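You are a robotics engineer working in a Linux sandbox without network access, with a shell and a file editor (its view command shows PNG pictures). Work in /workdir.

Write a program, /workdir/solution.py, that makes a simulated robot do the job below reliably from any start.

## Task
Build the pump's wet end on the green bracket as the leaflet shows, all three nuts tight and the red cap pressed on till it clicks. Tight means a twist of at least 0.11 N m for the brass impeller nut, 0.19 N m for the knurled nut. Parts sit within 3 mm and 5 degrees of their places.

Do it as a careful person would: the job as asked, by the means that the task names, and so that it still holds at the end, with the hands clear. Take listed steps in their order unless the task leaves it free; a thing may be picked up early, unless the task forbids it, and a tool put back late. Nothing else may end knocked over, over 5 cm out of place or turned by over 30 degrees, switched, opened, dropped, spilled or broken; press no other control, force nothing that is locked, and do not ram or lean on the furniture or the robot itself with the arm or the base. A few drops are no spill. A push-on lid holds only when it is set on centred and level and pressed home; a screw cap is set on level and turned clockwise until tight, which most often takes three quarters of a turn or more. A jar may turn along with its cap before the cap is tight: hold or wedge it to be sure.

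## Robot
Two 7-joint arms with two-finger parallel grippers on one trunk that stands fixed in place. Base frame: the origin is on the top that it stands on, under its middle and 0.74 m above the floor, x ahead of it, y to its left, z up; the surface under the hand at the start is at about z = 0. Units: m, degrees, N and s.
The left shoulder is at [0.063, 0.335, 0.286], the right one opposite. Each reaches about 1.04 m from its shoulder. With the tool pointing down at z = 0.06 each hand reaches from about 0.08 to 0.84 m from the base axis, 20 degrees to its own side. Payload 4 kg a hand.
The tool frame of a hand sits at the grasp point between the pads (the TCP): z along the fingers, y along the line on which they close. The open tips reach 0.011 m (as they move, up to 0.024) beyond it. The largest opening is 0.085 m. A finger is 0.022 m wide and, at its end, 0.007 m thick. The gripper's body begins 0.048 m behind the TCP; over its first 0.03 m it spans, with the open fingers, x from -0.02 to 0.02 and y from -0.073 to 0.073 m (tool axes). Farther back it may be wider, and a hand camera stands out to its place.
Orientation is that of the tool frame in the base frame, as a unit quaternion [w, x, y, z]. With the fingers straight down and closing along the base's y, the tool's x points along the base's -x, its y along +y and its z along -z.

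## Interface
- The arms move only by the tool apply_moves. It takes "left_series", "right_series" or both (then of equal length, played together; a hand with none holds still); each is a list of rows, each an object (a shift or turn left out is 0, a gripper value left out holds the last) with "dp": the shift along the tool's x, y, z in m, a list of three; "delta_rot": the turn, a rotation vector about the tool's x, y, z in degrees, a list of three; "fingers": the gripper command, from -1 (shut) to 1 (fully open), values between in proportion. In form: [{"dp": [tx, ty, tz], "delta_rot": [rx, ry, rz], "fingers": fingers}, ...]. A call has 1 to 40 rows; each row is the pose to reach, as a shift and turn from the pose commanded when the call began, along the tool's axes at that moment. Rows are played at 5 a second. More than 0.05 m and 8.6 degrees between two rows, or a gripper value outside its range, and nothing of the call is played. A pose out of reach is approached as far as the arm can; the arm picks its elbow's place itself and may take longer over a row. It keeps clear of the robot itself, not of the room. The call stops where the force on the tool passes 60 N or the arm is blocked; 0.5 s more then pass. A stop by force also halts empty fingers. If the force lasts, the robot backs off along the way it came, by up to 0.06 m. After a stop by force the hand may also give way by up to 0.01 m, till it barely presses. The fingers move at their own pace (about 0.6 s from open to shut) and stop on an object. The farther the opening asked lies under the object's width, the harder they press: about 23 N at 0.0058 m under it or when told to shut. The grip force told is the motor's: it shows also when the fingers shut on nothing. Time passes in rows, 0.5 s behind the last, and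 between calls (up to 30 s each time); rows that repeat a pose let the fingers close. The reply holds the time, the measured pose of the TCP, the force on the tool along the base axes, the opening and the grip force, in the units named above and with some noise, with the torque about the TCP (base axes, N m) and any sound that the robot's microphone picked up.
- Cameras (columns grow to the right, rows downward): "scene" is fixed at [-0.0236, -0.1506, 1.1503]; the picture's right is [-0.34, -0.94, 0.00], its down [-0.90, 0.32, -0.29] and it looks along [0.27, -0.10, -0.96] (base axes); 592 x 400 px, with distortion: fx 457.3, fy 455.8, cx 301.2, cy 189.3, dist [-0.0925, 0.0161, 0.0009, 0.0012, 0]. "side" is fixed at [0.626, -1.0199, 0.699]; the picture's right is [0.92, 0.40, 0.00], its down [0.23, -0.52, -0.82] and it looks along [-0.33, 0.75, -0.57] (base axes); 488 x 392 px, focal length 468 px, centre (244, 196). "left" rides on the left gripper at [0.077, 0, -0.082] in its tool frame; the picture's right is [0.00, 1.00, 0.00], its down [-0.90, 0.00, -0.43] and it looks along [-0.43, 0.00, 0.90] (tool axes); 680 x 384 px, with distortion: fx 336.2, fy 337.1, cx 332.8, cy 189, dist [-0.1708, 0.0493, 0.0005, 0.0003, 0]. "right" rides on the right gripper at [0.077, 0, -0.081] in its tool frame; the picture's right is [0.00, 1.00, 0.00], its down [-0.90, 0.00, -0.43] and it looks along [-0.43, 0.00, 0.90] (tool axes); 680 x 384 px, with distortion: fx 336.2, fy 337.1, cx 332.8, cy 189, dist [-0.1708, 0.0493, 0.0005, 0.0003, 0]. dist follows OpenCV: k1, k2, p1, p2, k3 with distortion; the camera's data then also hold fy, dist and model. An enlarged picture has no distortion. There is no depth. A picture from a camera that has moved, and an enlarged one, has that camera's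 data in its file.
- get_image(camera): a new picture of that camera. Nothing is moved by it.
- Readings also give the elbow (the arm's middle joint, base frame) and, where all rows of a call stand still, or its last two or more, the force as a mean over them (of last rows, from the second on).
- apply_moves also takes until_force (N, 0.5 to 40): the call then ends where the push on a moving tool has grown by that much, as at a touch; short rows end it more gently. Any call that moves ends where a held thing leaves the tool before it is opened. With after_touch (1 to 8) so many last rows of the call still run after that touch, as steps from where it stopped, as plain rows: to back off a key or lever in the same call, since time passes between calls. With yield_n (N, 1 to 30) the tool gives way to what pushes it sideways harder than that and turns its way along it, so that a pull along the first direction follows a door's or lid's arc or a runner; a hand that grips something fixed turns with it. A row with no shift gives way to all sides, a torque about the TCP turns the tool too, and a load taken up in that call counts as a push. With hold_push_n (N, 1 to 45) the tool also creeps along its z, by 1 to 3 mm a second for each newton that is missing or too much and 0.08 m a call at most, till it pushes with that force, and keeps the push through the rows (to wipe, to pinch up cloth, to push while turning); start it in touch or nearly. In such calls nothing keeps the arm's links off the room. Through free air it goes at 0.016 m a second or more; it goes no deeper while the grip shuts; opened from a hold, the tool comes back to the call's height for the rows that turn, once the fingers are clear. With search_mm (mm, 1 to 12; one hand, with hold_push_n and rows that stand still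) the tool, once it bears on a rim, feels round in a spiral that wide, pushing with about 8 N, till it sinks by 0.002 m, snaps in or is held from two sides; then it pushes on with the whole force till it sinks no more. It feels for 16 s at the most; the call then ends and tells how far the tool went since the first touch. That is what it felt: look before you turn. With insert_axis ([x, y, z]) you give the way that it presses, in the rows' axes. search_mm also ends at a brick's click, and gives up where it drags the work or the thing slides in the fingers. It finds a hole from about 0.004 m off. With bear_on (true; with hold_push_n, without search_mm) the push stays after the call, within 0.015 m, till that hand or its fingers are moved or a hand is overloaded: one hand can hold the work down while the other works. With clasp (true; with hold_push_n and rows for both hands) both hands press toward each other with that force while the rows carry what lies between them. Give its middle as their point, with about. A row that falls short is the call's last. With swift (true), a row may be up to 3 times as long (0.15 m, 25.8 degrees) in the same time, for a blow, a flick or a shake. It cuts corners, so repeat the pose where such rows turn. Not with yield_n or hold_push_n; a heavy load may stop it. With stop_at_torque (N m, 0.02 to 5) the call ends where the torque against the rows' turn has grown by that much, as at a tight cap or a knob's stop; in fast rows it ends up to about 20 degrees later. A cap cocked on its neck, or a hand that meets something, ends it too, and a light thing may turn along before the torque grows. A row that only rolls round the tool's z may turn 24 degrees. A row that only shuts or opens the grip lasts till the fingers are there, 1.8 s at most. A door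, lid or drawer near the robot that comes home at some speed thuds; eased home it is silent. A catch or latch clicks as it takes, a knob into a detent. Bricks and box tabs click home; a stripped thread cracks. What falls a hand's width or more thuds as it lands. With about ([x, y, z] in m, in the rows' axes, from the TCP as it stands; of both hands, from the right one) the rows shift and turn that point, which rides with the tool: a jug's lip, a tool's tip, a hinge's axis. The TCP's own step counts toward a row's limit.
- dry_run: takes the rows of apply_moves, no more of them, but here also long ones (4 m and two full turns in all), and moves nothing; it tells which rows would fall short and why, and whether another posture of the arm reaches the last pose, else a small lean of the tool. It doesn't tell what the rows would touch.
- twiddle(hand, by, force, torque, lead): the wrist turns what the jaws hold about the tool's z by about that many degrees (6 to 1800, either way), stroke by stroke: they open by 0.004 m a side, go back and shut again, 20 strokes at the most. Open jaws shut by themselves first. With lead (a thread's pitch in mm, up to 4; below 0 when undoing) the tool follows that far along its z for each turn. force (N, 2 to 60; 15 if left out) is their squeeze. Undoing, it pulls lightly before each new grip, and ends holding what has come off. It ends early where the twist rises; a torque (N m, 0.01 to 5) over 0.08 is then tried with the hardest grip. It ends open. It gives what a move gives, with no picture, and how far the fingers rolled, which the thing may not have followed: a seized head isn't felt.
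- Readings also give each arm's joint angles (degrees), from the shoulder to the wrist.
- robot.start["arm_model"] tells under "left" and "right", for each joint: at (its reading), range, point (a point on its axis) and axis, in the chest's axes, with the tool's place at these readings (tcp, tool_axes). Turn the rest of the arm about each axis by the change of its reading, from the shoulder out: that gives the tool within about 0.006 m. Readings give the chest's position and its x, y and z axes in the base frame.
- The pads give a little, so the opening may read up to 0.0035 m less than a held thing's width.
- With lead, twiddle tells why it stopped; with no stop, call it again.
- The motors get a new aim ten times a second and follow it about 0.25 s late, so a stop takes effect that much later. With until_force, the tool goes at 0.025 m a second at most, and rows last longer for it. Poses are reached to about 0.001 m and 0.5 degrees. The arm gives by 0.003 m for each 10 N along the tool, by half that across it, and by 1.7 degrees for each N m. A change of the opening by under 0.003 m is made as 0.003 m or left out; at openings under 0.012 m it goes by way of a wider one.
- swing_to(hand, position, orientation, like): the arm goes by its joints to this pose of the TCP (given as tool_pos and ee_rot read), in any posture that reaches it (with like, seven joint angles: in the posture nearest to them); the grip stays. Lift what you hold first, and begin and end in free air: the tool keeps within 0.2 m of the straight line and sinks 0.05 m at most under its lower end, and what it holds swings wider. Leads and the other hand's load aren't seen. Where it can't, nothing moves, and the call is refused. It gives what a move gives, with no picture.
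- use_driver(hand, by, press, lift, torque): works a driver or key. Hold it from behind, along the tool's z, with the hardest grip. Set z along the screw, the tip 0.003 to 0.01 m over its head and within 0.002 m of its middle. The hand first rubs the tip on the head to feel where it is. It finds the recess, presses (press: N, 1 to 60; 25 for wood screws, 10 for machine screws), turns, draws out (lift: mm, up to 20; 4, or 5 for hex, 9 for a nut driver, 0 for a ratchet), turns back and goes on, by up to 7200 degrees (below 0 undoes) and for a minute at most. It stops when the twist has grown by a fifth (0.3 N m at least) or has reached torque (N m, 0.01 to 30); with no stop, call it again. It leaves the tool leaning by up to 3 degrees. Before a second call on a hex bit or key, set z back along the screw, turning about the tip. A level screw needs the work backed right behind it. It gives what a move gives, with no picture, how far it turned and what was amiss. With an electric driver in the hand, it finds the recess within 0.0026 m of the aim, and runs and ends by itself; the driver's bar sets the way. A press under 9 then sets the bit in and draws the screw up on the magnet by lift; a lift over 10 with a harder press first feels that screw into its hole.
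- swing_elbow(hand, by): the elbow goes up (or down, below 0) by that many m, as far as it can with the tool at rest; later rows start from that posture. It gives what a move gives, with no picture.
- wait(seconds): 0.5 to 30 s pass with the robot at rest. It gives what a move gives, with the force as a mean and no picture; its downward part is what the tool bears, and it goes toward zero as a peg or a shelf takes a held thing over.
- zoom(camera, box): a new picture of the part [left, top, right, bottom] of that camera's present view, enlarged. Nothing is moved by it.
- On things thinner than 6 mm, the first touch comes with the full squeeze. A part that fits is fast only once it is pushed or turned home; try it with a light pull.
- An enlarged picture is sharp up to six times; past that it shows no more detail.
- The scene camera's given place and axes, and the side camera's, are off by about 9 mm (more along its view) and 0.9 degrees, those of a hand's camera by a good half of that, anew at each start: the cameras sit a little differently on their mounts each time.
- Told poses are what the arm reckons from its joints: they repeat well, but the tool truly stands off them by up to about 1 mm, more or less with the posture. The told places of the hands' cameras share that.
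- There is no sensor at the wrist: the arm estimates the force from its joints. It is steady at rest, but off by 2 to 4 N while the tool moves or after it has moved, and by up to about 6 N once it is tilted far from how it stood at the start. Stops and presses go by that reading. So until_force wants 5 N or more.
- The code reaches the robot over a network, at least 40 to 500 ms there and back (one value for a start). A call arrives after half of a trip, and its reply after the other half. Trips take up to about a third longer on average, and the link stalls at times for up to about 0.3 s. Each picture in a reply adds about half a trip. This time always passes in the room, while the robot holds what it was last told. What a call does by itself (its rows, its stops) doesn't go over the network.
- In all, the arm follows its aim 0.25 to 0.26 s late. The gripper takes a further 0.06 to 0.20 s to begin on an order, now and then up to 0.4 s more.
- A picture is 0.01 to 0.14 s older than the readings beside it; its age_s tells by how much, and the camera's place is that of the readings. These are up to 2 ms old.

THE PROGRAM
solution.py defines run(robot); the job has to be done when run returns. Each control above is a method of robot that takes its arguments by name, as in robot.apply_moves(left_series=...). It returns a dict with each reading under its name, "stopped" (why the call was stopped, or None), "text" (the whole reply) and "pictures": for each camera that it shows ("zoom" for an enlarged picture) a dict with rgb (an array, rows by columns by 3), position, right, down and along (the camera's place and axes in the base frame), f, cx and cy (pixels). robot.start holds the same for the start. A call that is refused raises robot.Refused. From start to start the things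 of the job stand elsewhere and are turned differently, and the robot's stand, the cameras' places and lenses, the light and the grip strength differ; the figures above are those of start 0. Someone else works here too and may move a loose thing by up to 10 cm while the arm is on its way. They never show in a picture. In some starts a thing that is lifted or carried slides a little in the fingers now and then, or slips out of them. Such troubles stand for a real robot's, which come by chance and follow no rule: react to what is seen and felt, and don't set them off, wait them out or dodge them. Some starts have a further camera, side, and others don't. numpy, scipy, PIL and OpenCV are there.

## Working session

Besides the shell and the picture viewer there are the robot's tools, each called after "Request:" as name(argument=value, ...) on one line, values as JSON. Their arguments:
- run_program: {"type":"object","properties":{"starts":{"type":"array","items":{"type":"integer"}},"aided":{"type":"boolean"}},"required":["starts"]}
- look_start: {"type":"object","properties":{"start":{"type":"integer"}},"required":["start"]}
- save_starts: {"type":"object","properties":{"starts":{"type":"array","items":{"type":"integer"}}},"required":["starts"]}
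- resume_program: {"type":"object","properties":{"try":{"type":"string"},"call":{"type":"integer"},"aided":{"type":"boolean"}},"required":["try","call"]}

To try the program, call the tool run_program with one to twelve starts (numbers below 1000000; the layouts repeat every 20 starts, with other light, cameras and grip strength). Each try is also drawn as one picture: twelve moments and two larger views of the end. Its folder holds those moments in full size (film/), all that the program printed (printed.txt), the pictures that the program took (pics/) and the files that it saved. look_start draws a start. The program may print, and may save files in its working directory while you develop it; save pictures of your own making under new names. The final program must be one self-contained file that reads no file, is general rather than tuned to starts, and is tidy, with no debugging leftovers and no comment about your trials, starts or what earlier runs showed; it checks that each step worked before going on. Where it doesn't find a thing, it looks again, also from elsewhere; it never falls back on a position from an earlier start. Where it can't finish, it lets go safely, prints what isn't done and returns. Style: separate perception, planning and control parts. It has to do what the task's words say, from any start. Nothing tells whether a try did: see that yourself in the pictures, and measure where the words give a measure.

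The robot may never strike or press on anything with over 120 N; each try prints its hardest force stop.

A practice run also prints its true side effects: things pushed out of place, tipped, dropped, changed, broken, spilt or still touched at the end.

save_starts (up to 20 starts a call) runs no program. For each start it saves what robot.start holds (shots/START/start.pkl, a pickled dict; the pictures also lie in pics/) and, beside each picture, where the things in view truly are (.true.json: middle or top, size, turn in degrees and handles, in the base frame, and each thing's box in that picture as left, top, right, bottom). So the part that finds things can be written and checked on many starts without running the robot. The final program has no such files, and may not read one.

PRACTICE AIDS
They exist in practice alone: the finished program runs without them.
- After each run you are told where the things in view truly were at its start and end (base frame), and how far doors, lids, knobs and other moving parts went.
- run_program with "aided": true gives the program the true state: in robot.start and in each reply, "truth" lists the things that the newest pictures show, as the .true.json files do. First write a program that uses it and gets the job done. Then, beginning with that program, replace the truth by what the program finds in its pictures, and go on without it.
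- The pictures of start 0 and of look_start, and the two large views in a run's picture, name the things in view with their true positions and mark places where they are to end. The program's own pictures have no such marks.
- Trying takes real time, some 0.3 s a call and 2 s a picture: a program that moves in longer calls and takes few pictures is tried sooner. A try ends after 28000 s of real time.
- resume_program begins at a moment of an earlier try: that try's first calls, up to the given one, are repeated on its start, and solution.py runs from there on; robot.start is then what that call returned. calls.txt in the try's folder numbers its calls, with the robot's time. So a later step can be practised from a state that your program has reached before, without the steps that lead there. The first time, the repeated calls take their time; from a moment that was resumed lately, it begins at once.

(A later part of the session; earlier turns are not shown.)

```bash
cd /workdir && ls src dev && wc -l src/*.py && cat src/a_*.py src/b_*.py
```

```text
dev:
base.py
build.sh
cal1.py
cal2.py
cal2b.py
cal3.py
cal4.py
cal5.py
cal6.py
cam.py
dbg.py
e1.py
ed.py
edge.py
foot.py
gather.py
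ov.py
p1.py
p2.py
p3.py
p4.py
p5.py
p5run.py
probe.py
r1.py
r2.py
r3.py
r4.py
s1.py
t1.py
t2.py
t3.py
t4.py
tr.sh
truth.py
v1.py
w1.py
w2.py
w3.py

src:
a_geometry.py
b_catalogue.py
c_vision.py
d_finding.py
e_planning.py
f_hands.py
g_crew.py
h_job.py
  193 src/a_geometry.py
  182 src/b_catalogue.py
  198 src/c_vision.py
  231 src/d_finding.py
  314 src/e_planning.py
  184 src/f_hands.py
  232 src/g_crew.py
  324 src/h_job.py
 1858 total
"""Builds the pump's wet end on the green bracket, in the order that the leaflet gives.

The file has five parts: geometry, the catalogue of parts, perception, planning and control.
Lengths are in metres and angles in degrees, unless a name or a comment says otherwise.
"""
from contextlib import suppress
from dataclasses import dataclass
from functools import lru_cache, partial
from itertools import combinations, islice, product

import cv2
import numpy as np
from scipy.optimize import least_squares
from scipy.spatial.distance import cdist
from scipy.spatial.transform import Rotation

MM = 0.001
UP = np.array([0.0, 0.0, 1.0])
SIDES = ("left", "right")


# ======================================================================================
# Geometry
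# ======================================================================================

def wrap(angle, period=360.0):
    """The equivalent angle that is nearest to zero."""
    return (angle + period / 2) % period - period / 2


def heading(vector):
    return float(np.degrees(np.arctan2(vector[1], vector[0])))


def direction(angle):
    return np.array([np.cos(np.radians(angle)), np.sin(np.radians(angle)), 0.0])


def turn(rotvec):
    """The matrix of a rotation vector in degrees."""
    return cv2.Rodrigues(np.radians(np.asarray(rotvec, float)))[0]


def rotvec_of(matrix):
    return Rotation.from_matrix(matrix).as_rotvec(degrees=True)


def nearest_rotation(matrix):
    u, _, vt = np.linalg.svd(np.asarray(matrix, float))
    return u @ vt


def length(vector):
    return float(np.linalg.norm(vector))


class Pose:
    """A frame: its origin p and its axes, the columns of R."""

    def __init__(self, p=(0.0, 0.0, 0.0), R=np.eye(3)):
        self.p, self.R = np.array(p, float), np.array(R, float)

    @staticmethod
    def upright(p, yaw=0.0):
        return Pose(p, turn(UP * yaw))

    @staticmethod
    def tool(p, yaw, lean=0.0):
        """A tool that points down, its camera behind it as seen along yaw, leaning about its closing line."""
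        return Pose(p, turn(UP * yaw) @ turn([0, 180 + lean, 0]))

    def __matmul__(self, other):
        return Pose(self.p + self.R @ other.p, self.R @ other.R)

    def inverse(self):
        return Pose(-self.R.T @ self.p, self.R.T)

    def out(self, points):
        """Points of this frame, given in its parent."""
        return np.asarray(points, float) @ self.R.T + self.p

    def into(self, points):
        """Points of the parent, given in this frame."""
        return (np.asarray(points, float) - self.p) @ self.R

    def shifted(self, by):
        return Pose(self.p + by, self.R)

    def at_height(self, z):
        return Pose([self.p[0], self.p[1], z], self.R)

    def nudged(self, step):
        """Moved by three shifts (mm) and three turns (degrees) along its own axes."""
        return self @ Pose(np.asarray(step[:3]) * MM, turn(step[3:6]))

    @property
    def yaw(self):
        return heading(self.R[:, 1]) - 90.0

    @property
    def tilt(self):
        return float(np.degrees(np.arccos(np.clip(self.R[2, 2], -1, 1))))


def box_points(low, high, spacing=np.inf):
    """A grid of points that fills a box; only its corners if no spacing is given."""
    axes = [np.linspace(a, b, max(2, int(np.ceil(abs(b - a) / spacing)) + 1)) for a, b in zip(low, high)]
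    return np.stack(np.meshgrid(*axes), -1).reshape(-1, 3)


def ring_points(radius, height, count=24):
    return np.array([direction(360 * i / count) * radius + UP * height for i in range(count)])


class Shape:
    """The edges that a thing shows to a camera and the upright tubes that make its body (given in mm)."""

    def __init__(self):
        self.points, self.tangents = np.zeros((0, 3)), np.zeros((0, 3))
        self.flanks, self.tubes = [], []

    def _add(self, points, tangents):
        self.points = np.vstack([self.points, points * MM])
        self.tangents = np.vstack([self.tangents, tangents])
        return self

    def arc(self, r, z, start, end, at=(0, 0)):
        count = int(np.clip(r * 4, 24, 72) * (end - start) / 360)
        a = np.radians(start + (np.arange(count) + 0.5) * (end - start) / count)
        return self._add(np.c_[at[0] + r * np.cos(a), at[1] + r * np.sin(a), np.full(count, z)],
                         np.c_[-np.sin(a), np.cos(a), np.zeros(count)])

    def circle(self, r, z, at=(0, 0)):
        return self.arc(r, z, 0, 360, at)

    def line(self, a, b, count):
        a, b = np.array(a, float), np.array(b, float)
        share = (np.arange(count)[:, None] + 1) / (count + 1)
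        return self._add(a + share * (b - a), np.tile((b - a) / length(b - a), (count, 1)))

    def hexagon(self, across_flats, z, count=6):
        """A regular hexagon with a corner on the x axis."""
        corners = [direction(60 * i) * across_flats / np.sqrt(3) + UP * z for i in range(7)]
        for a, b in zip(corners, corners[1:]):
            self.line(a, b, count)
        return self

    def flank(self, r, z0, z1, count, at=(0, 0)):
        """The two outlines of an upright cylinder."""
        self.flanks.append((np.array(at) * MM, r * MM, np.linspace(z0, z1, count) * MM))
        return self

    def tube(self, inner, outer, z0, z1, at=(0, 0)):
        self.tubes.append(np.array([*at, inner, outer, z0, z1]) * MM)
        return self

    def among(self, others):
        """The same edges, hidden also by other shapes, each given with its upright pose in this one's frame."""
        shape = Shape()
        shape.points, shape.tangents, shape.flanks = self.points, self.tangents, self.flanks
        shape.tubes = self.tubes + [np.r_[pose.out([*tube[:2], 0])[:2], tube[2:4], tube[4:] + pose.p[2]]
                                    for other, pose in others for tube in other.tubes]
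        return shape

    def hides(self, points, eye, margin=0.3 * MM):
        """Whether the body stands between each point and the eye."""
        ray = eye - points
        rise = np.where(np.abs(ray[:, 2]) < 1e-9, 1e-9, ray[:, 2])
        flat = ray[:, :2]
        hidden = np.zeros(len(points), bool)
        for x, y, inner, outer, z0, z1 in self.tubes:
            span = np.clip([(z0 + margin - points[:, 2]) / rise, (z1 - margin - points[:, 2]) / rise], 0, 1)
            first, last = span.min(0), span.max(0)
            start = points[:, :2] - [x, y]
            closest = np.clip(-(start * flat).sum(1) / ((flat ** 2).sum(1) + 1e-12), first, last)
            near, at_first, at_last = (np.linalg.norm(start + flat * t[:, None], axis=1) for t in (closest, first, last))
            in_wall = np.maximum(at_first, at_last) > inner + margin if inner else True
            hidden |= (last > first) & (near < outer - margin) & in_wall
        return hidden

    def edges_seen_from(self, eye):
        points, tangents = [self.points], [self.tangents]
        for at, r, heights in self.flanks:
            toward = eye[:2] - at
            spread = np.degrees(np.arccos(min(1.0, r / max(length(toward), 1e-9))))
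            for angle in (heading(toward) - spread, heading(toward) + spread):
                points.append(np.r_[at, 0] + direction(angle) * r + heights[:, None] * UP)
                tangents.append(np.tile(UP, (len(heights), 1)))
        points, tangents = np.vstack(points), np.vstack(tangents)
        seen = ~self.hides(points, eye)
        return points[seen], tangents[seen]


# ======================================================================================
# Catalogue: the parts, the bracket and the gripper
# ======================================================================================

@dataclass(frozen=True, eq=False)
class Kind:
    """A kind of part. Its frame stands under its middle, at its foot."""
    name: str
    shape: Shape
    rings: tuple         # (radius, height) of the circles that give it away from afar
    face: tuple          # (radius, height) of a ring on its top that shows its colour
    colour: str
    radius: float
    height: float
    grip_width: float
    grip_level: float    # how far above its foot the finger tips end
    period: float = 0.0  # the turn after which it fits again; 0 if it is round
    bore: tuple = None   # (radius, height) of a hole that tells it from a part that looks like it
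    faint: bool = False  # whether it may hardly stand out from the bench
    flats: bool = False  # whether it is taken across the flats of a hexagon

    @property
    def pillars(self):
        """Its body as upright cylinders: x, y, radius and top."""
        return [(x, y, outer, top) for x, y, _, outer, _, top in self.shape.tubes]

    @property
    def hull(self):
        """Points all round its body."""
        return np.vstack([ring_points(outer, z, 12) + [x, y, 0] for x, y, _, outer, *ends in self.shape.tubes for z in ends])


def metres(*values):
    return tuple(np.array(values) * MM)


STUD_TOP = 130 * MM
SHAFT_TOP = 136 * MM
INLET_TOP = 156 * MM


def cover_shape():
    shape = Shape().circle(12.7, 54).circle(17, 53.4).circle(30, 13.5).tube(12.7, 17, 0, 54).tube(12.7, 30, 0, 13.5)
    for sign in (1, -1):
        ear = (52 * sign, 0)
        shape.circle(3.7, 16, ear).arc(11, 15.5, 90 - 90 * sign - 115, 90 - 90 * sign + 115, ear)
        shape.tube(3.7, 11, 6, 15.5, ear).tube(0, 9, 6, 14.5, (37 * sign, 0))
        for y in (9, -9):
            shape.line((30 * sign, y, 14.5), (45 * sign, y, 14.5), 6)
    return shape.flank(17, 20, 50, 6)


def brass_nut_shape():
    shape = Shape().hexagon(16, 12).hexagon(16, 0).circle(7.4, 14).tube(0, 8, 0, 12).tube(0, 7.4, 12, 14)
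    for i in range(6):
        corner = direction(60 * i) * 16 / np.sqrt(3)
        shape.line(corner, corner + UP * 12, 4)
    return shape


def knurled_nut_shape():
    """The flat lands of its 24 teeth, on the top face, under the chamfer and at the lower end."""
    shape = Shape().tube(0, 11.6, 5, 17).tube(0, 12.3, 5, 16).tube(0, 7, 0, 5)
    for r, z in ((11.6, 17), (12.45, 16), (12.45, 5)):
        for tooth in range(0, 360, 15):
            shape.line(direction(tooth - 3.75) * r + UP * z, direction(tooth + 3.75) * r + UP * z, 2)
    return shape


def bracket_shape():
    """The bracket on its plate. Its x axis runs through the studs, and the brass outlet points along its -y."""
    shape = Shape().circle(39.3, 33.8).circle(46.3, 12.4).circle(23, 36).circle(3, 136).circle(4, 134.3)
    shape.tube(0, 39.3, 12, 33.8).tube(0, 46.3, 9, 12.4).tube(0, 5.5, 34, 124).tube(0, 4, 124, 134.3)
    corners = [(89.3, 59.3, 9.4), (-89.3, 59.3, 9.4), (-89.3, -59.3, 9.4), (89.3, -59.3, 9.4)]
    for a, b in zip(corners, corners[1:] + corners[:1]):
        shape.line(a, b, 30)
    for stud in ((52, 0), (-52, 0)):
        shape.flank(3, 45, 126, 16, stud).circle(1.9, 130, stud).tube(0, 3, 30, 129, stud).tube(0, 12, 20, 32, stud)
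    return shape.flank(4, 126, 134, 5).tube(0, 13, 10, 34, (0, -48))


BRACKET = Kind("bracket", bracket_shape(), metres((39.3, 33.8), (24, 35)), metres(32, 34), "green", 108 * MM, SHAFT_TOP,
               0, 0, 360)
CERAMIC = Kind("ceramic seal ring",
               Shape().circle(6.5, 8.9).circle(13, 8.7).circle(13, 5).circle(13.1, 0).tube(6.4, 13, 0, 8.9),
               metres((6.5, 8.9), (13, 8.7)), metres(9.8, 9), "plain", 13 * MM, 9 * MM, 26 * MM, 1.5 * MM,
               bore=(6.5, 8.9))
SPRING = Kind("spring seal",
              Shape().circle(6.3, 16.5).circle(12, 16.4).circle(11.9, 0).tube(6.3, 11.9, 0, 16.5),
              metres((6.3, 16.5), (12, 16.4)), metres(9.3, 16.5), "plain", 12 * MM, 16.5 * MM, 24 * MM, 2 * MM,
              bore=(6.3, 16.5))
CHAMBER = Kind("seal chamber",
               Shape().circle(22.6, 26.8).circle(30, 23.7).circle(30, 0).circle(26, 24).flank(30, 3, 21, 5)
               .tube(22.6, 30, 0, 23.7).tube(22.6, 25, 23, 26.8),
               metres((22.6, 26.8), (30, 23.7)), metres(28, 24), "plain", 30 * MM, 27 * MM, 60 * MM, 14 * MM)
IMPELLER = Kind("impeller",
                Shape().circle(9.5, 21.7).circle(21.9, 2).hexagon(10.6, 22).tube(5.3, 9.5, 0, 22).tube(5.3, 21.9, 0, 2),
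                metres((9.5, 21.7), (21.9, 2)), metres(7.8, 22), "plain", 22 * MM, 22 * MM, 18 * MM, 11.5 * MM, 60,
                flats=True)
DIFFUSER = Kind("diffuser ring",
                Shape().circle(22.6, 24.7).circle(30, 21.9).circle(30, 0).circle(26, 22).circle(11.7, 15.9)
                .flank(30, 3, 19, 5).tube(22.6, 30, 0, 21.9).tube(22.6, 25, 21, 24.7),
                metres((30, 21.9), (11.7, 15.9)), metres(28, 22), "plain", 30 * MM, 25 * MM, 60 * MM, 12.5 * MM,
                bore=(11.7, 15.9))
BRASS_NUT = Kind("brass nut", brass_nut_shape(),
                 metres((7.4, 14), (8.6, 10)), metres(4.5, 15.5), "brass", 9.2 * MM, 16.5 * MM, 16 * MM, 2 * MM, 60,
                 flats=True)
COVER = Kind("inlet cover", cover_shape(),
             metres((12.7, 54), (30, 13.5)), metres(15, 54), "green", 63 * MM, 54 * MM, 34 * MM, 30 * MM, 180)
KNURLED_NUT = Kind("knurled nut", knurled_nut_shape(),
                   metres((11.8, 16.5), (12.2, 5)), metres(7, 17), "plain", 12.5 * MM, 17 * MM, 24.8 * MM, 8 * MM, 15,
                   faint=True)
CAP = Kind("red cap",
           Shape().circle(20.2, 14.3).circle(20.3, 0).flank(20.3, 2, 12, 4).tube(0, 20.2, 0, 14.3),
           metres((20.2, 14.3),), metres(12, 15), "red", 20.5 * MM, 15 * MM, 40.5 * MM, 3 * MM)

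PARTS = (CERAMIC, SPRING, CHAMBER, IMPELLER, DIFFUSER, BRASS_NUT, COVER, KNURLED_NUT, CAP)


@dataclass(frozen=True, eq=False)
class Step:
    """A step of the leaflet: a part, and its seat in the bracket's frame."""
    kind: Kind
    seat: Pose
    entry: float = SHAFT_TOP  # the height of the tip that the part goes over
    pitch: float = 0.0        # of a nut's thread, in mm
    torque: float = 0.0       # the twist from which a nut counts as tight, in N m


def seat_at(x, z, yaw=0.0):
    return Pose.upright([x * MM, 0, z * MM], yaw)


STEPS = (Step(CERAMIC, seat_at(0, 34)),
         Step(SPRING, seat_at(0, 43)),
         Step(CHAMBER, seat_at(0, 34)),
         Step(IMPELLER, seat_at(0, 59.5, 30)),
         Step(DIFFUSER, seat_at(0, 58)),
         Step(IMPELLER, seat_at(0, 81.5, 30)),
         Step(DIFFUSER, seat_at(0, 80)),
         Step(IMPELLER, seat_at(0, 103.5, 30)),
         Step(BRASS_NUT, seat_at(0, 125), pitch=1.25, torque=0.11),
         Step(COVER, seat_at(0, 102)),
         Step(KNURLED_NUT, seat_at(52, 118), STUD_TOP, pitch=1.0, torque=0.19),
         Step(KNURLED_NUT, seat_at(-52, 118), STUD_TOP, pitch=1.0, torque=0.19),
         Step(CAP, seat_at(0, 144), INLET_TOP))
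COVER_NUTS = [step for step in STEPS if step.kind is KNURLED_NUT]

# The leaflet's frame stands under its middle, with x along its foot and y toward its back.
LEAFLET_SIZE = np.array([0.42, 0.193, 0.265])
LEAFLET_FOOT = np.array([0, -LEAFLET_SIZE[1] / 2, 0])
LEAFLET_RISE = np.array([0, 0.153, LEAFLET_SIZE[2]])  # from its foot to its top edge
# The wall with its sign rises right behind the leaflet, and cartons may line the wall on both sides, from this corner on.
CARTON_CORNER = np.array([0.37, -0.09, 0.125])
PLATE_SIZE = np.array([0.18, 0.12, 0.012])

FINGER_WIDTH = 22 * MM
WIDEST = 85 * MM
PALM_BEHIND_TCP = 48 * MM
HAND_BOXES = (((-0.02, -0.073, -0.078), (0.02, 0.073, -PALM_BEHIND_TCP)),  # the gripper's knuckles
              ((-0.038, -0.045, -0.15), (0.038, 0.045, -0.078)),           # its body
              ((0.038, -0.03, -0.125), (0.115, 0.03, -0.065)),             # the camera
              ((0.038, -0.055, -0.2), (0.1, 0.055, -0.125)),               # the housing over it
              ((-0.04, -0.04, -0.35), (0.04, 0.04, -0.15)))                # the wrist


def tip_reach(opening):
    """How far the finger tips stand beyond the TCP; they swing back as they open."""
    return float(np.interp(opening, metres(0, 12, 26, 42, 60, 72, 85), metres(24.2, 24.2, 23.7, 22.2, 18.9, 15.7, 11.2)))


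def finger_boxes(opening):
    """The pads and their links, as boxes (low corner, high corner) in the tool frame."""
    tip, half, boxes = tip_reach(opening), opening / 2, []
    for x, y0, y1, z0, z1 in ((FINGER_WIDTH / 2, half, half + 8 * MM, tip - 38 * MM, tip),
                              (8 * MM, half + 8 * MM, half + 14 * MM, tip - 38 * MM, tip - 6 * MM),
                              (14 * MM, half, half + 22 * MM, tip - 52 * MM, tip - 32 * MM),
                              (19 * MM, half, max(half + 30 * MM, 62 * MM), -PALM_BEHIND_TCP, tip - 44 * MM)):
        boxes += [((-x, sign * y0, z0), (x, sign * y1, z1)) for sign in (1, -1)]
    return boxes
```

```bash
cd /workdir && cat src/f_*.py
```

```text
# ======================================================================================
# Control: the hands
# ======================================================================================

class Trouble(Exception):
    """A step did not work out."""


class Link:
    """The line to the robot, with its latest readings and the sounds that it has heard."""

    def __init__(self, robot):
        self.robot, self.readings, self.sounds = robot, robot.start, ""

    def call(self, name, **arguments):
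        try:
            reply = getattr(self.robot, name)(**arguments)
        except self.robot.Refused as refusal:
            raise Trouble(f"the robot refused {name}: {refusal}") from refusal
        if "left_tool_pos" in reply:
            self.readings = reply
        self.sounds += str(reply.get("heard") or "")
        return reply

    def has_heard(self, *sounds):
        return any(sound in self.sounds for sound in sounds)


class Hand:
    """One arm with its gripper and its camera."""

    def __init__(self, link, side):
        self.link, self.side, self.arm = link, side, Arm(link.readings, side)
        picture = link.readings["pictures"][side]
        self.lens = Lens(picture)
        self.told_mount = self.pose.inverse() @ told_camera(picture)
        self.mount_error = Pose()
        self.bracket = None        # where this hand finds the bracket
        self.aim = self.pose       # the pose last commanded
        self.opening = WIDEST      # the opening last commanded
        self.held = None           # a Thing, its pose in the tool frame

    def reading(self, name):
        return self.link.readings[f"{self.side}_{name}"]

    @property
    def pose(self):
        w, x, y, z = self.reading("ee_rot")
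        return Pose(self.reading("tool_pos"), Rotation.from_quat([x, y, z, w]).as_matrix())

    @property
    def width(self):
        return self.reading("grip_width")

    @property
    def is_twisted(self):
        """Whether the elbow has wandered far round from its place on top."""
        return abs(self.reading("joint angles")[2]) > 55

    @property
    def skeleton(self):
        return self.arm.skeleton(np.array(self.reading("elbow")), self.pose)

    @property
    def mount(self):
        return self.told_mount @ self.mount_error

    @property
    def body(self):
        """Points of the hand and of what it holds, in the tool frame."""
        if self.held:
            return np.vstack([hand_points(round(self.held.kind.grip_width / MM)), self.held.pose.out(self.held.kind.hull)])
        return hand_points(round(max(self.opening, self.width) / MM))

    @property
    def load(self):
        """The pose of what it holds."""
        return self.pose @ self.held.pose

    def rows(self, poses):
        steps = [self.aim.inverse() @ pose for pose in poses]
        fingers = float(np.clip(2 * self.opening / WIDEST - 1, -1, 1))
        return {f"{self.side}_series": [{"dp": step.p.tolist(), "delta_rot": rotvec_of(step.R).tolist(), "fingers": fingers}
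                                        for step in steps]}

    def follow(self, poses, rest=0, **options):
        """Moves through the poses and rests for so many rows. Returns why it was stopped, or None."""
        poses, stopped = list(poses) + [poses[-1]] * rest, None
        while poses and not stopped:
            count = 1
            while count < min(40, len(poses)) and length(rotvec_of(self.aim.R.T @ poses[count].R)) < 165:
                count += 1
            stopped = self.link.call("apply_moves", **self.rows(poses[:count]), **options)["stopped"]
            self.aim, poses = poses[count - 1], poses[count:]
            if any("out of reach" in name for name in self.link.readings):
                stopped = stopped or "the arm fell short"
        if stopped or "hold_push_n" in options:
            self.aim = self.pose
        if self.held and self.width < self.held.kind.grip_width / 2:
            name, self.held = self.held.kind.name, None
            raise Trouble(f"the {name} left the fingers")
        return stopped

    def move(self, goal, rest=0):
        """A straight move through free air."""
        stopped = self.follow(straight(self.aim, goal), rest)
        if stopped:
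            raise Trouble(stopped)

    def feel(self, goal, force, step=0.01):
        """A slow straight move that ends at a touch. Returns whether there was one."""
        return self.follow(straight(self.aim, goal, step), rest=1, until_force=force) is not None

    def lower(self, goal, force, deep_enough, step=0.01):
        """Feels its way down toward the goal. Returns False if it is stopped twice at the same height, above deep_enough."""
        last = np.inf
        for _ in range(4):
            if not self.feel(goal, force, step) or self.pose.p[2] < deep_enough:
                return True
            if abs(self.pose.p[2] - last) < MM:
                break
            last = self.pose.p[2]
            self.move(goal.at_height(last + 3 * MM), rest=1)
        return False

    def settle(self, goal, within=0.4 * MM):
        """Goes to a pose and takes out what the arm lags or overshoots."""
        self.move(goal, rest=2)
        for _ in range(3):
            if length((self.pose.p - goal.p)[:2]) > within or length(rotvec_of(goal.R.T @ self.pose.R)) > 0.6:
                self.aim = self.pose
                self.move(goal, rest=2)

    def set_opening(self, opening):
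        self.opening = opening
        self.follow([self.aim], rest=1)

    def let_go(self):
        kind, self.held = self.held.kind, None
        self.set_opening(min(WIDEST, kind.grip_width + 12 * MM))

    def swing(self, goal):
        """Goes by the joints to a pose high over everything, and into the posture with the elbow up."""
        x, y, z, w = Rotation.from_matrix(goal.R).as_quat()
        stopped = self.link.call("swing_to", hand=self.side, position=goal.p.tolist(), orientation=[w, x, y, z],
                                 like=self.arm.posture(goal).tolist())["stopped"]
        self.aim = self.pose
        if stopped:
            raise Trouble(stopped)

    def can_follow(self, poses):
        """Whether the robot finds these poses in reach and clear of itself."""
        poses = poses[::-1][::len(poses) // 40 + 1][::-1]
        return "fall short" not in self.link.call("dry_run", **self.rows(poses))["text"]

    def twiddle(self, by, pitch, torque):
        """Turns the nut between the fingers, and ends with them open. Returns whether the twist rose to the torque."""
        stopped = self.link.call("twiddle", hand=self.side, by=float(by), force=15, torque=torque, lead=pitch)["stopped"]
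        self.aim, self.opening, self.held = self.pose, self.width, None
        if stopped and "twist" not in stopped:
            raise Trouble(stopped)
        return bool(stopped)

    def view_of(self, picture):
        """A picture of this hand's camera, with the fingers marked as hiding what lies behind them."""
        camera = told_camera(picture) @ self.mount_error
        view = View(picture, camera, camera @ self.mount.inverse())
        for low, high in finger_boxes(self.width):
            view.cover(view.tool.out(box_points(np.minimum(low, high) - MM, np.maximum(low, high) + MM)))
        return view

    def look(self, points=None):
        """A view of everything ahead, or an enlarged one of these points."""
        if points is None:
            return self.view_of(self.link.call("get_image", camera=self.side)["pictures"][self.side])
        pixels = self.lens.pixels((self.pose @ self.mount).into(points))
        return self.zoom(zoom_box(pixels, self.lens.size))

    def look_at(self, thing, margin=5 * MM):
        low, high = np.array([[-1, -1, 0], [1, 1, 0]]) * thing.kind.radius + [[0, 0, 0], [0, 0, thing.kind.height]]
        return self.look(thing.pose.out(box_points(low - margin, high + margin)))

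    def zoom(self, box):
        return self.view_of(self.link.call("zoom", camera=self.side, box=box)["pictures"]["zoom"])
```

```bash
cd /workdir && cat src/g_*.py
```

```text
# ======================================================================================
# Control: getting about, and looking round the bench
# ======================================================================================

class Crew:
    """The two hands. One of them works while the other waits out of the way."""

    def __init__(self, robot):
        self.link = Link(robot)
        self.hands = {side: Hand(self.link, side) for side in SIDES}
        self.arms = {side: hand.arm for side, hand in self.hands.items()}
        self.room = Room(self.arms.values())
        self.active = None

    def other(self, hand):
        return next(other for other in self.hands.values() if other is not hand)

    def go(self, hand, goal, rest=0):
        route = plan_route(hand.arm, self.room, hand.aim, goal, hand.body)
        stopped = hand.follow(route, rest) if route else "there is no clear way"
        if stopped:
            raise Trouble(stopped)

    def try_to_go(self, hand, goal, beyond=()):
        """Goes to the goal, and comes to rest there, if the robot can get there and to the poses beyond it."""
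        route = plan_route(hand.arm, self.room, hand.aim, goal, hand_points(85))
        if not route or not hand.can_follow(route + list(beyond)):
            return False
        stopped = hand.follow(route, rest=4)
        if stopped:
            raise Trouble(stopped)
        return True

    def go_home(self, hand):
        """Takes a hand high over the bench, and there brings its elbow up again if it has wandered."""
        home = plan_home(hand.arm, self.room, hand.arm.polar(hand.aim)[3])
        self.go(hand, home)
        if hand.is_twisted:
            hand.swing(home)

    def park(self, hand):
        self.go_home(hand)
        hand.swing(hand.arm.parking)
        self.active = None

    def park_both(self):
        """Gives each arm its place to wait and takes it there, the one that is in the other's way first."""
        waiting = sorted(self.hands.values(), key=lambda hand: length(hand.pose.p - self.room.bracket.p))
        for hand in waiting:
            hand.arm.parking = plan_parking(hand.arm, self.room, self.other(hand).arm)
        for _ in range(6):
            hand = waiting.pop(0)
            hand.arm.neighbour = self.other(hand).skeleton
            try:
                self.park(hand)
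            except Trouble:
                waiting.append(hand)
            if not waiting:
                for hand in self.hands.values():
                    hand.arm.neighbour = self.other(hand).skeleton
                return
        raise Trouble("the arms cannot get out of each other's way")

    def engage(self, hand):
        """Makes this the working hand, with its elbow well up."""
        if self.active is not hand:
            if self.active:
                self.park(self.active)
            hand.arm.neighbour = self.other(hand).skeleton
            hand.swing(plan_home(hand.arm, self.room))
            self.active = hand
        elif hand.is_twisted and not hand.held:
            self.go_home(hand)

    def travel(self, hand, goal, rest=0):
        self.engage(hand)
        self.go(hand, goal, rest)

    def turn_eye(self, hand, point, yaw, lean, distance):
        """Turns the hand's camera on a point, from about the side that is asked. Returns whether that could be done."""
        self.engage(hand)
        poses = plan_eyes(hand.arm, self.room, hand.mount, point, yaw, lean, distance)
        return any(self.try_to_go(hand, pose) for pose in islice(poses, 8))


class Scout:
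    """Finds out where things are, and enters them in the room."""

    def __init__(self, crew):
        self.crew, self.room, self.hands = crew, crew.room, list(crew.hands.values())
        self.fixed_cameras = {name: Lens(picture) for name, picture in crew.link.readings["pictures"].items() if name not in SIDES}

    def fixed_view(self, camera, box=None):
        if box:
            picture = self.crew.link.call("zoom", camera=camera, box=box)["pictures"]["zoom"]
        else:
            picture = self.crew.link.call("get_image", camera=camera)["pictures"][camera]
        return View(picture, told_camera(picture))

    def wide_views(self):
        return [self.fixed_view(camera) for camera in self.fixed_cameras] + [hand.look() for hand in self.hands]

    def map_bench(self):
        """Finds the bracket and the leaflet, and takes the arms out of the way."""
        self.room.bracket, views = self.seek_bracket()
        self.place_leaflet(views, self.room.bracket.nudged([0, 300, 0, 0, 0, 0]))
        self.crew.park_both()

    def seek_bracket(self):
        """Returns the bracket's pose and the views that were taken. Till it is found, the hands only draw back and turn."""
        for turn_by in (0, 0, 45, -45, 90, -90, None):
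            views = self.wide_views()
            bracket = find_bracket(views[-2:]) or find_bracket(
                [self.fixed_view(camera, box) for camera, lens in self.fixed_cameras.items() for box in tile_boxes(lens.size)])
            if bracket:
                return bracket, views
            for hand in self.hands if turn_by is not None else ():
                now = hand.arm.polar(hand.aim)
                drawn_back = np.r_[min(now[0], 0.3), now[1], HOME_HEIGHT, now[3:]]
                turned = np.r_[drawn_back[:3], 180 + turn_by, 0] if now[0] < 0.31 else drawn_back
                hand.follow(sweep(hand.arm, [now, drawn_back, turned]), rest=3)
        raise Trouble("the bracket is nowhere to be seen")

    def place_leaflet(self, views, near):
        leaflet, _ = fit_leaflet(views, near, 0.15, np.arange(-9, 10, 3))
        self.room.leaflet, _ = fit_leaflet(views, leaflet, 0.02, np.arange(-3, 4))

    def bracket_shape(self, bracket):
        return BRACKET.shape.among([(thing.kind.shape, bracket.inverse() @ thing.pose) for thing in self.room.built])

    def calibrate(self, hand):
        """Looks at the bracket from several sides, to learn how the hand's camera sits and where the bracket is."""
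        if hand.bracket:
            return
        near, sightings, span = self.room.bracket, [], 0.04
        hand.opening = WIDEST
        for yaw, lean in ((180, 15), (115, -10), (245, -10), (180, -25), (140, 10), (220, 10), (90, 0), (270, 0)):
            if not self.crew.turn_eye(hand, near.out([0, 0, 0.06]), yaw, lean, 0.29):
                continue
            view = hand.look(near.out(box_points((-0.07 - span, -0.05 - span, 0), (0.07 + span, 0.05 + span, SHAFT_TOP))))
            seen = fit_bracket_closely(view, self.bracket_shape(near), near, span)
            if seen.score > 0.4:
                sightings.append((view.camera, view.camera.inverse() @ seen.pose))
                near, span = Pose.upright(seen.pose.p * [1, 1, 0], seen.pose.yaw), 0.02
            answers = [solve_mount(chosen, near) for chosen in combinations(sightings, 4)]
            mount_error, bracket, miss = min(answers, key=lambda answer: answer[2], default=(None, None, np.inf))
            if miss < 0.5 * MM:
                first = not any(other.bracket for other in self.hands)
                hand.mount_error, hand.bracket, self.room.bracket = mount_error, bracket, bracket
                if first:
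                    self.check_leaflet(hand)
                return
        raise Trouble(f"the {hand.side} camera's views of the bracket do not agree")

    def check_leaflet(self, hand):
        """Looks at the leaflet with a camera that is known to be true."""
        leaflet = self.room.leaflet
        yaw = (leaflet.yaw + 90 - heading(leaflet.p - hand.arm.shoulder)) % 360
        if self.crew.turn_eye(hand, leaflet.out([0, -0.07, 0.04]), np.clip(yaw, 110, 250), 0, 0.45):
            self.place_leaflet([hand.look()], leaflet)

    def mask(self, view):
        """Marks what hides the bench in a view."""
        profile = (LEAFLET_FOOT * 1.06, -LEAFLET_FOOT, LEAFLET_FOOT + LEAFLET_RISE * [1, 1, 1.03])
        corners = [point + [sign * 0.51 * LEAFLET_SIZE[0], 0, 0] for sign in (1, -1) for point in profile]
        view.cover(self.room.leaflet.out(np.vstack([np.linspace(a, b, 12) for a, b in product(corners, corners)])))
        view.cover(self.room.bracket.out(box_points(-PLATE_SIZE * [0.5, 0.5, 0], PLATE_SIZE * [0.5, 0.5, 1])))
        for thing in self.room.built:
            view.cover(thing.pose.out(thing.kind.hull))
        return view

    def missing(self, kind):
        """How many parts of a kind are neither built in nor known to stand on the bench."""
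        known = self.room.built + self.room.known() + [hand.held for hand in self.hands if hand.held]
        return sum(step.kind is kind for step in STEPS) - sum(thing.kind is kind for thing in known)

    def identify(self, hand, guesses):
        """Takes an enlarged look at a place; returns the part that stands there, or None."""
        largest = max(guesses, key=lambda guess: guess.kind.radius)
        return recognise(self.mask(hand.look_at(largest, 8 * MM)), guesses)

    def scan(self, hand, views):
        """Enters the parts that these views of the hand's camera show."""
        guesses = [guess for view in views for top in [TopView(self.mask(view))]
                   for kind in PARTS for guess in top.candidates(kind, 0.28 if kind.faint else 0.45)]
        guesses.sort(key=lambda guess: -guess.score)
        for sign, known in self.room.cartons.items():
            self.room.cartons[sign] = free_of_cartons(views, self.room.leaflet, sign, known)
        while guesses:
            place = guesses[0].pose.p
            here = [guess for guess in guesses if length(guess.pose.p - place) < 12 * MM]
            guesses = [guess for guess in guesses if guess not in here]
            on_free_bench = self.room.gaps(place[None] + UP * 0.005, self.room.robot)[0] > -0.02
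            is_new = all(length(thing.pose.p - place) > min(thing.kind.radius, 0.022) + 0.008 for thing in self.room.known())
            thing = self.identify(hand, here) if on_free_bench and is_new else None
            if thing:
                self.enter(thing)

    def enter(self, thing):
        """Adds a part to the room. If that makes one too many, the nearest of the others has been moved there."""
        distance = lambda other: length(other.pose.p - thing.pose.p)
        self.room.loose = [other for other in self.room.loose if other.is_sure or distance(other) > 0.02]
        others = self.room.known(thing.kind)
        if thing.is_sure and others and self.missing(thing.kind) <= 0:
            self.room.loose.remove(min(others, key=distance))
        self.room.loose.append(thing)

    def survey(self, kinds, around, height, looks):
        """Looks over the bench, outward from a place, until no part of these kinds is missing."""
        cells = self.room.free_cells()
        worth = np.exp(-np.linalg.norm(cells - around * [1, 1, 0], axis=1) / 0.15)
        for _ in range(looks):
            if not any(self.missing(kind) > 0 for kind in kinds):
                return
            hands = sorted(self.hands, key=lambda hand: hand is not self.crew.active)
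            hand, pose = plan_lookout(hands, self.room, cells, worth, height)
            if hand is None:
                return
            self.calibrate(hand)
            hand.opening = WIDEST
            self.crew.engage(hand)
            eye = (pose @ hand.mount).p
            near = np.linalg.norm((cells - eye)[:, :2], axis=1) < eye[2]
            worth[near] *= 0.7
            if self.crew.try_to_go(hand, pose):
                views = [hand.zoom(box) for box in tile_boxes(hand.lens.size)]
                self.scan(hand, views)
                patches = cells[:, None] + ring_points(0.025, 0.01, 6)
                shown = np.any([view.shows(view.pixels(patches)).all(1) for view in views], axis=0)
                worth[near & shown & self.room.in_sight(eye, cells)] *= 0.02
```

```bash
cd /workdir && cat src/h_*.py
```

```text
# ======================================================================================
# Control: fetching the parts
# ======================================================================================

class Picker:
    """Takes parts from the bench."""

    def __init__(self, crew, scout):
        self.crew, self.scout, self.room = crew, scout, crew.room

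    def fetch(self, kind):
        """Returns a hand that holds a part of this kind upright."""
        if not self.room.known(kind):
            self.search(kind)
        grasp = self.pick_up(self.room.known(kind) or [thing for thing in self.room.loose if thing.kind is kind])
        if grasp.lean:
            self.pick_up([self.set_down(self.crew.active)], upright=True)
        return self.crew.active

    def search(self, kind):
        """Looks for a part round the working hand, and failing that, takes stock of the whole bench anew."""
        self.scout.survey([kind], self.crew.active.pose.p, 0.3, 3)
        if not any(thing.kind is kind for thing in self.room.loose):
            self.crew.go_home(self.crew.active)
            self.room.loose.clear()
            self.scout.survey(PARTS, self.room.bracket.p, 0.34, 14)

    def approach(self, things, upright):
        """Brings a hand over one of the things, for the best grasp that the robot can make."""
        at_hand = self.crew.active.side if self.crew.active else None
        grasps = [grasp for thing in things for grasp in plan_grasps(self.crew.arms, self.room, thing, at_hand)]
        grasps = sorted((grasp for grasp in grasps if not (upright and grasp.lean)), key=lambda grasp: grasp.cost)
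        for grasp in grasps[:40]:
            hand = self.crew.hands[grasp.side]
            self.scout.calibrate(hand)
            self.crew.engage(hand)
            hand.opening = grasp.opening
            if self.crew.try_to_go(hand, grasp.hover, [grasp.pose]):
                return hand, grasp
        self.room.loose = [thing for thing in self.room.loose if thing not in things]
        raise Trouble("none is to be seen within reach")

    def spot(self, hand, grasp, span):
        """Looks at the part that is about to be taken. Returns the grasp, set right by what is seen."""
        thing = grasp.thing
        seen = recognise(hand.look_at(thing, span + 2 * MM), [thing], span)
        self.room.loose = [other for other in self.room.loose if other is not thing]
        if seen:
            self.scout.enter(seen)
        if not seen or seen.kind is not thing.kind:
            raise Trouble("it is no longer where it was")
        yaw = grasp.yaw + (wrap(seen.pose.yaw - grasp.yaw, 60) if seen.kind.flats else 0)
        return Grasp(seen, grasp.side, yaw, grasp.lean)

    def pick_up(self, things, upright=False):
        hand, grasp = self.approach(things, upright)
        kind = grasp.thing.kind
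        grasp = self.spot(hand, grasp, 8 * MM)
        self.scout.scan(hand, [hand.look()])
        if self.room.clearance(grasp.pose.out(hand.body), grasp.thing) < -MM:
            raise Trouble("something stands in the way")
        hand.settle(grasp.pose.shifted(UP * (kind.height - kind.grip_level + 0.006)), within=0.7 * MM)
        grasp = self.spot(hand, grasp, 3 * MM)
        if not hand.lower(grasp.pose, 8, grasp.pose.p[2] + MM):
            raise Trouble("the fingers met something")
        hand.move(hand.aim, rest=1)
        thing = self.spot(hand, grasp, 2 * MM).thing
        hand.set_opening(0)
        if abs(hand.width - kind.grip_width) > 4 * MM:
            hand.set_opening(grasp.opening)
            raise Trouble("the fingers missed it")
        self.room.loose.remove(thing)
        hand.held = Thing(kind, hand.pose.inverse() @ thing.pose)
        hand.held.pose.p[1] = 0
        hand.move(grasp.hover)
        return grasp

    def set_down(self, hand):
        """Stands the held part in a free place."""
        goal = plan_set_down(hand.arm, self.room, hand.held, hand.pose)
        if goal is None:
            raise Trouble("there is no free place to set it down")
        self.crew.travel(hand, goal.shifted(UP * 0.02))
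        hand.lower(goal.shifted(-UP * 3 * MM), 6, goal.p[2] + 1.5 * MM, step=0.005)
        thing = Thing(hand.held.kind, Pose.upright(hand.load.p * [1, 1, 0], hand.load.yaw))
        hand.let_go()
        self.room.loose.append(thing)
        hand.move(hand.aim.shifted(UP * HOVER))
        return thing


# ======================================================================================
# Control: fitting the parts
# ======================================================================================

OVER_THE_WORK = 0.18        # the height of a hand that looks at the work
LOWEST_TURNING_TIPS = 0.128  # lower than this, fingers that turn a knurled nut would meet the cover's inlet


class Fitter:
    """Puts parts on the bracket and makes them fast."""

    def __init__(self, crew, scout):
        self.crew, self.scout, self.room = crew, scout, crew.room

    def check_load(self, hand):
        """Looks how the part lies in the fingers."""
        seen = fit_held(hand.look_at(Thing(hand.held.kind, hand.load), 8 * MM), hand.held)
        if seen.score < (0.25 if seen.kind.faint else 0.35):
            raise Trouble("it does not lie in the fingers as it should")
        hand.held = seen
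        if (Pose.tool([0, 0, 0], 0) @ seen.pose).tilt > (4 if seen.kind in (BRASS_NUT, KNURLED_NUT) else 9):
            raise Trouble("it lies askew in the fingers")

    def line_up(self, hand, step):
        """Holds the part just over its shaft or stud. Returns its seat, as measured from there, and the tool's yaw."""
        seat = hand.bracket @ step.seat
        yaw = plan_fitting_yaw(hand.arm, hand.held, seat, hand.bracket)
        self.crew.travel(hand, tool_over(hand.held, seat.at_height(step.entry + 0.015), yaw), rest=4)
        self.check_load(hand)
        view = hand.look(hand.bracket.out(box_points((-0.07, -0.05, 0), (0.07, 0.05, SHAFT_TOP))))
        view.cover(hand.load.out(step.kind.hull))
        seat = refit_bracket(view, self.scout.bracket_shape(hand.bracket), hand.bracket) @ step.seat
        hand.settle(tool_over(hand.held, seat.at_height(step.entry + 0.004), yaw))
        return seat, yaw

    def put_on(self, hand, step):
        """Lowers the held part onto its shaft or stud and leaves it there."""
        for _ in range(3):
            seat, yaw = self.line_up(hand, step)
            way = self.start_nut if step.pitch else self.slide_on
            if way(hand, step, seat, yaw):
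                return
            hand.move(hand.aim.shifted(UP * (step.entry + 0.015 - hand.load.p[2])))
        raise Trouble("it does not go down")

    def slide_on(self, hand, step, seat, yaw):
        """Lowers the part as far as the shaft lets the hand go, and lets it go there. Returns whether it went down."""
        goal = tool_over(hand.held, seat.shifted(-UP * 1.5 * MM), yaw)
        goal = goal.at_height(max(goal.p[2], SHAFT_TOP - PALM_BEHIND_TCP + 1.5 * MM))
        deep_enough = tool_over(hand.held, seat.at_height(step.entry - MM), yaw).p[2] if step.kind is CAP else goal.p[2] + 3.5 * MM
        if not hand.lower(goal, 10, deep_enough):
            hand.follow([hand.aim], rest=2, hold_push_n=9, search_mm=2)
            if not hand.lower(hand.pose.at_height(goal.p[2]), 10, deep_enough):
                return False
        hand.let_go()
        return True

    def start_nut(self, hand, step, seat, yaw):
        """Sets the nut on its thread and gives it its first turns. Returns whether it went onto the thread."""
        deep_enough = tool_over(hand.held, seat.at_height(step.entry - 2.2 * MM), yaw).p[2]
        if not hand.lower(tool_over(hand.held, seat, yaw), 7, deep_enough, step=0.004):
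            return False
        hand.twiddle(900, step.pitch, 1.3 * step.torque)
        return True

    def rise(self, hand):
        hand.move(hand.aim.at_height(max(OVER_THE_WORK, hand.aim.p[2] + 0.02)), rest=4)

    def go_over(self, hand, step):
        """Brings the empty hand to where it looks down on a seat."""
        seat = hand.bracket @ step.seat
        nothing = Thing(step.kind, Pose.tool([0, 0, 0], 0).inverse())
        yaw = plan_fitting_yaw(hand.arm, nothing, seat, hand.bracket)
        hand.opening = min(WIDEST, step.kind.grip_width + 12 * MM)
        self.crew.travel(hand, Pose.tool(seat.at_height(max(OVER_THE_WORK, seat.p[2] + 0.06)).p, yaw), rest=4)

    def examine(self, hand, step):
        """The part as it is seen on or over its seat, or None."""
        seat = hand.bracket @ step.seat
        others = [thing for thing in self.room.built if length(thing.pose.p - seat.p) > MM or thing.kind is not step.kind]
        seen = fit_seated(hand.look_at(Thing(step.kind, seat), 0.012), step.kind, seat, others)
        return seen if seen.score > (0.19 if step.kind.faint else 0.35) else None

    def reach_for_nut(self, hand, step):
        """Sets the open fingers round a nut that is on its thread. Returns how far it stands over its seat."""
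        hand.move(hand.aim, rest=2)
        nut = self.examine(hand, step)
        if nut is None:
            raise Trouble("it is not on its thread")
        seat = hand.bracket @ step.seat
        gap = nut.pose.p[2] - seat.p[2]
        yaw = hand.pose.yaw + (wrap(nut.pose.yaw - hand.pose.yaw, 60) if step.kind.flats else 0)
        goal = Grasp(Thing(step.kind, seat.at_height(nut.pose.p[2])), hand.side, yaw, 0).pose
        if step.kind is KNURLED_NUT:
            lowest = LOWEST_TURNING_TIPS + tip_reach(step.kind.grip_width) + np.clip(gap, 0, 2.5 * MM)
            goal = goal.at_height(max(goal.p[2], lowest))
        if hand.pose.p[2] > goal.p[2] + 4 * MM:
            hand.move(goal.at_height(hand.aim.p[2]))
            if not hand.lower(goal, 8, goal.p[2] + 2 * MM):
                raise Trouble("the fingers met something")
        hand.settle(goal, within=0.7 * MM)
        return gap

    def run_down(self, hand, step):
        """Turns a nut of the cover down till it nearly bears; any farther, and alone, it would tip the cover."""
        for _ in range(6):
            by = 360 * (self.reach_for_nut(hand, step) - 0.6 * MM) / (step.pitch * MM)
            if by < 90 or hand.twiddle(min(by, 900), step.pitch, 1.3 * step.torque) or by <= 900:
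                return
        raise Trouble("it does not run down")

    def tighten(self, hand, step):
        """Turns a nut till it twice withstands more twist than it has to."""
        for _ in range(7):
            by = 360 * self.reach_for_nut(hand, step) / (step.pitch * MM)
            if hand.twiddle(np.clip(by + 360, 360, 900), step.pitch, 1.3 * step.torque):
                if any(hand.twiddle(60, step.pitch, factor * step.torque) for factor in (1.7, 1.3)):
                    return
        raise Trouble("it does not get tight")

    def clamp_cover(self):
        """Tightens the cover's nuts. If one gets tight too high up, the other has tipped the cover and is eased off."""
        hand = self.crew.active
        for step, other in (COVER_NUTS[::-1], COVER_NUTS):
            self.go_over(hand, step)
            self.tighten(hand, step)
            self.rise(hand)
            nut = self.examine(hand, step)
            if nut and nut.pose.p[2] > step.seat.p[2] + 2 * MM:
                self.go_over(hand, other)
                self.reach_for_nut(hand, other)
                hand.twiddle(-400, -other.pitch, 5 * other.torque)
                raise Trouble("the cover is not level")

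    def press_home(self, hand, step):
        """Presses the cap down with the nearly shut fingers, till it clicks."""
        seat = hand.bracket @ step.seat
        over = Pose.tool(seat.at_height(step.entry + CAP.height + 0.006 + tip_reach(0)).p, hand.pose.yaw)
        hand.move(over)
        hand.set_opening(0.016)
        for _ in range(3):
            hand.feel(over.shifted(-UP * 0.036), 38, step=0.002)
            hand.move(over)
            if hand.link.has_heard("snap", "click"):
                hand.set_opening(WIDEST)
                return
        raise Trouble("it does not click")


# ======================================================================================
# Control: the job
# ======================================================================================

ATTEMPTS = 8


class Job:
    """Goes through the steps of the leaflet."""

    def __init__(self, robot):
        self.crew = Crew(robot)
        self.scout, self.room = Scout(self.crew), self.crew.room
        self.picker, self.fitter = Picker(self.crew, self.scout), Fitter(self.crew, self.scout)

    def persist(self, name, action):
        """Tries an action till it works, getting clear after each failure."""
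        for _ in range(ATTEMPTS):
            try:
                return action()
            except Trouble as trouble:
                print(f"Trouble with the {name}: {trouble}.")
                self.get_clear()
        raise Trouble(f"the {name} could not be managed")

    def get_clear(self):
        """Lifts the working hand away from what it was at, and sets down what it holds."""
        hand = self.crew.active
        if hand:
            with suppress(Trouble):
                if not hand.held and hand.width < 0.01:
                    hand.set_opening(0.03)
                hand.follow(straight(hand.aim, hand.aim.at_height(max(hand.aim.p[2] + 0.02, 0.2))))
                if hand.held:
                    self.picker.set_down(hand)

    def prepare(self):
        self.scout.map_bench()
        self.persist("survey", lambda: self.scout.survey(PARTS, self.room.bracket.p, HOME_HEIGHT, 8))

    def do(self, step):
        self.offered = False
        self.persist(step.kind.name, partial(self.fit, step))
        if step is COVER_NUTS[-1]:
            self.persist("knurled nuts", self.fitter.clamp_cover)

    def fit(self, step):
        """Gets a part onto its seat, unless an earlier attempt has left it there, and makes it fast."""
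        hand, fitter = self.crew.active, self.fitter
        if self.offered:
            fitter.go_over(hand, step)
        if not (self.offered and fitter.examine(hand, step)):
            self.offered = False
            hand = self.picker.fetch(step.kind)
            self.offered, self.crew.link.sounds = True, ""
            fitter.put_on(hand, step)
        if step.kind is CAP:
            fitter.press_home(hand, step)
        elif step.kind is BRASS_NUT:
            fitter.tighten(hand, step)
        elif step.kind is KNURLED_NUT:
            fitter.run_down(hand, step)
        fitter.rise(hand)
        fitter.examine(hand, step)
        self.room.built.append(Thing(step.kind, hand.bracket @ step.seat))

    def stand_clear(self):
        self.get_clear()
        if self.crew.active:
            with suppress(Trouble):
                self.crew.go_home(self.crew.active)


def run(robot):
    job, left = Job(robot), list(STEPS)
    try:
        job.prepare()
        while left:
            job.do(left[0])
            left.pop(0)
    except Trouble as trouble:
        print(f"Stopping: {trouble}.")
    job.stand_clear()
    print("Not done: " + ", ".join(step.kind.name for step in left) + "." if left else "The wet end is built.")
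```

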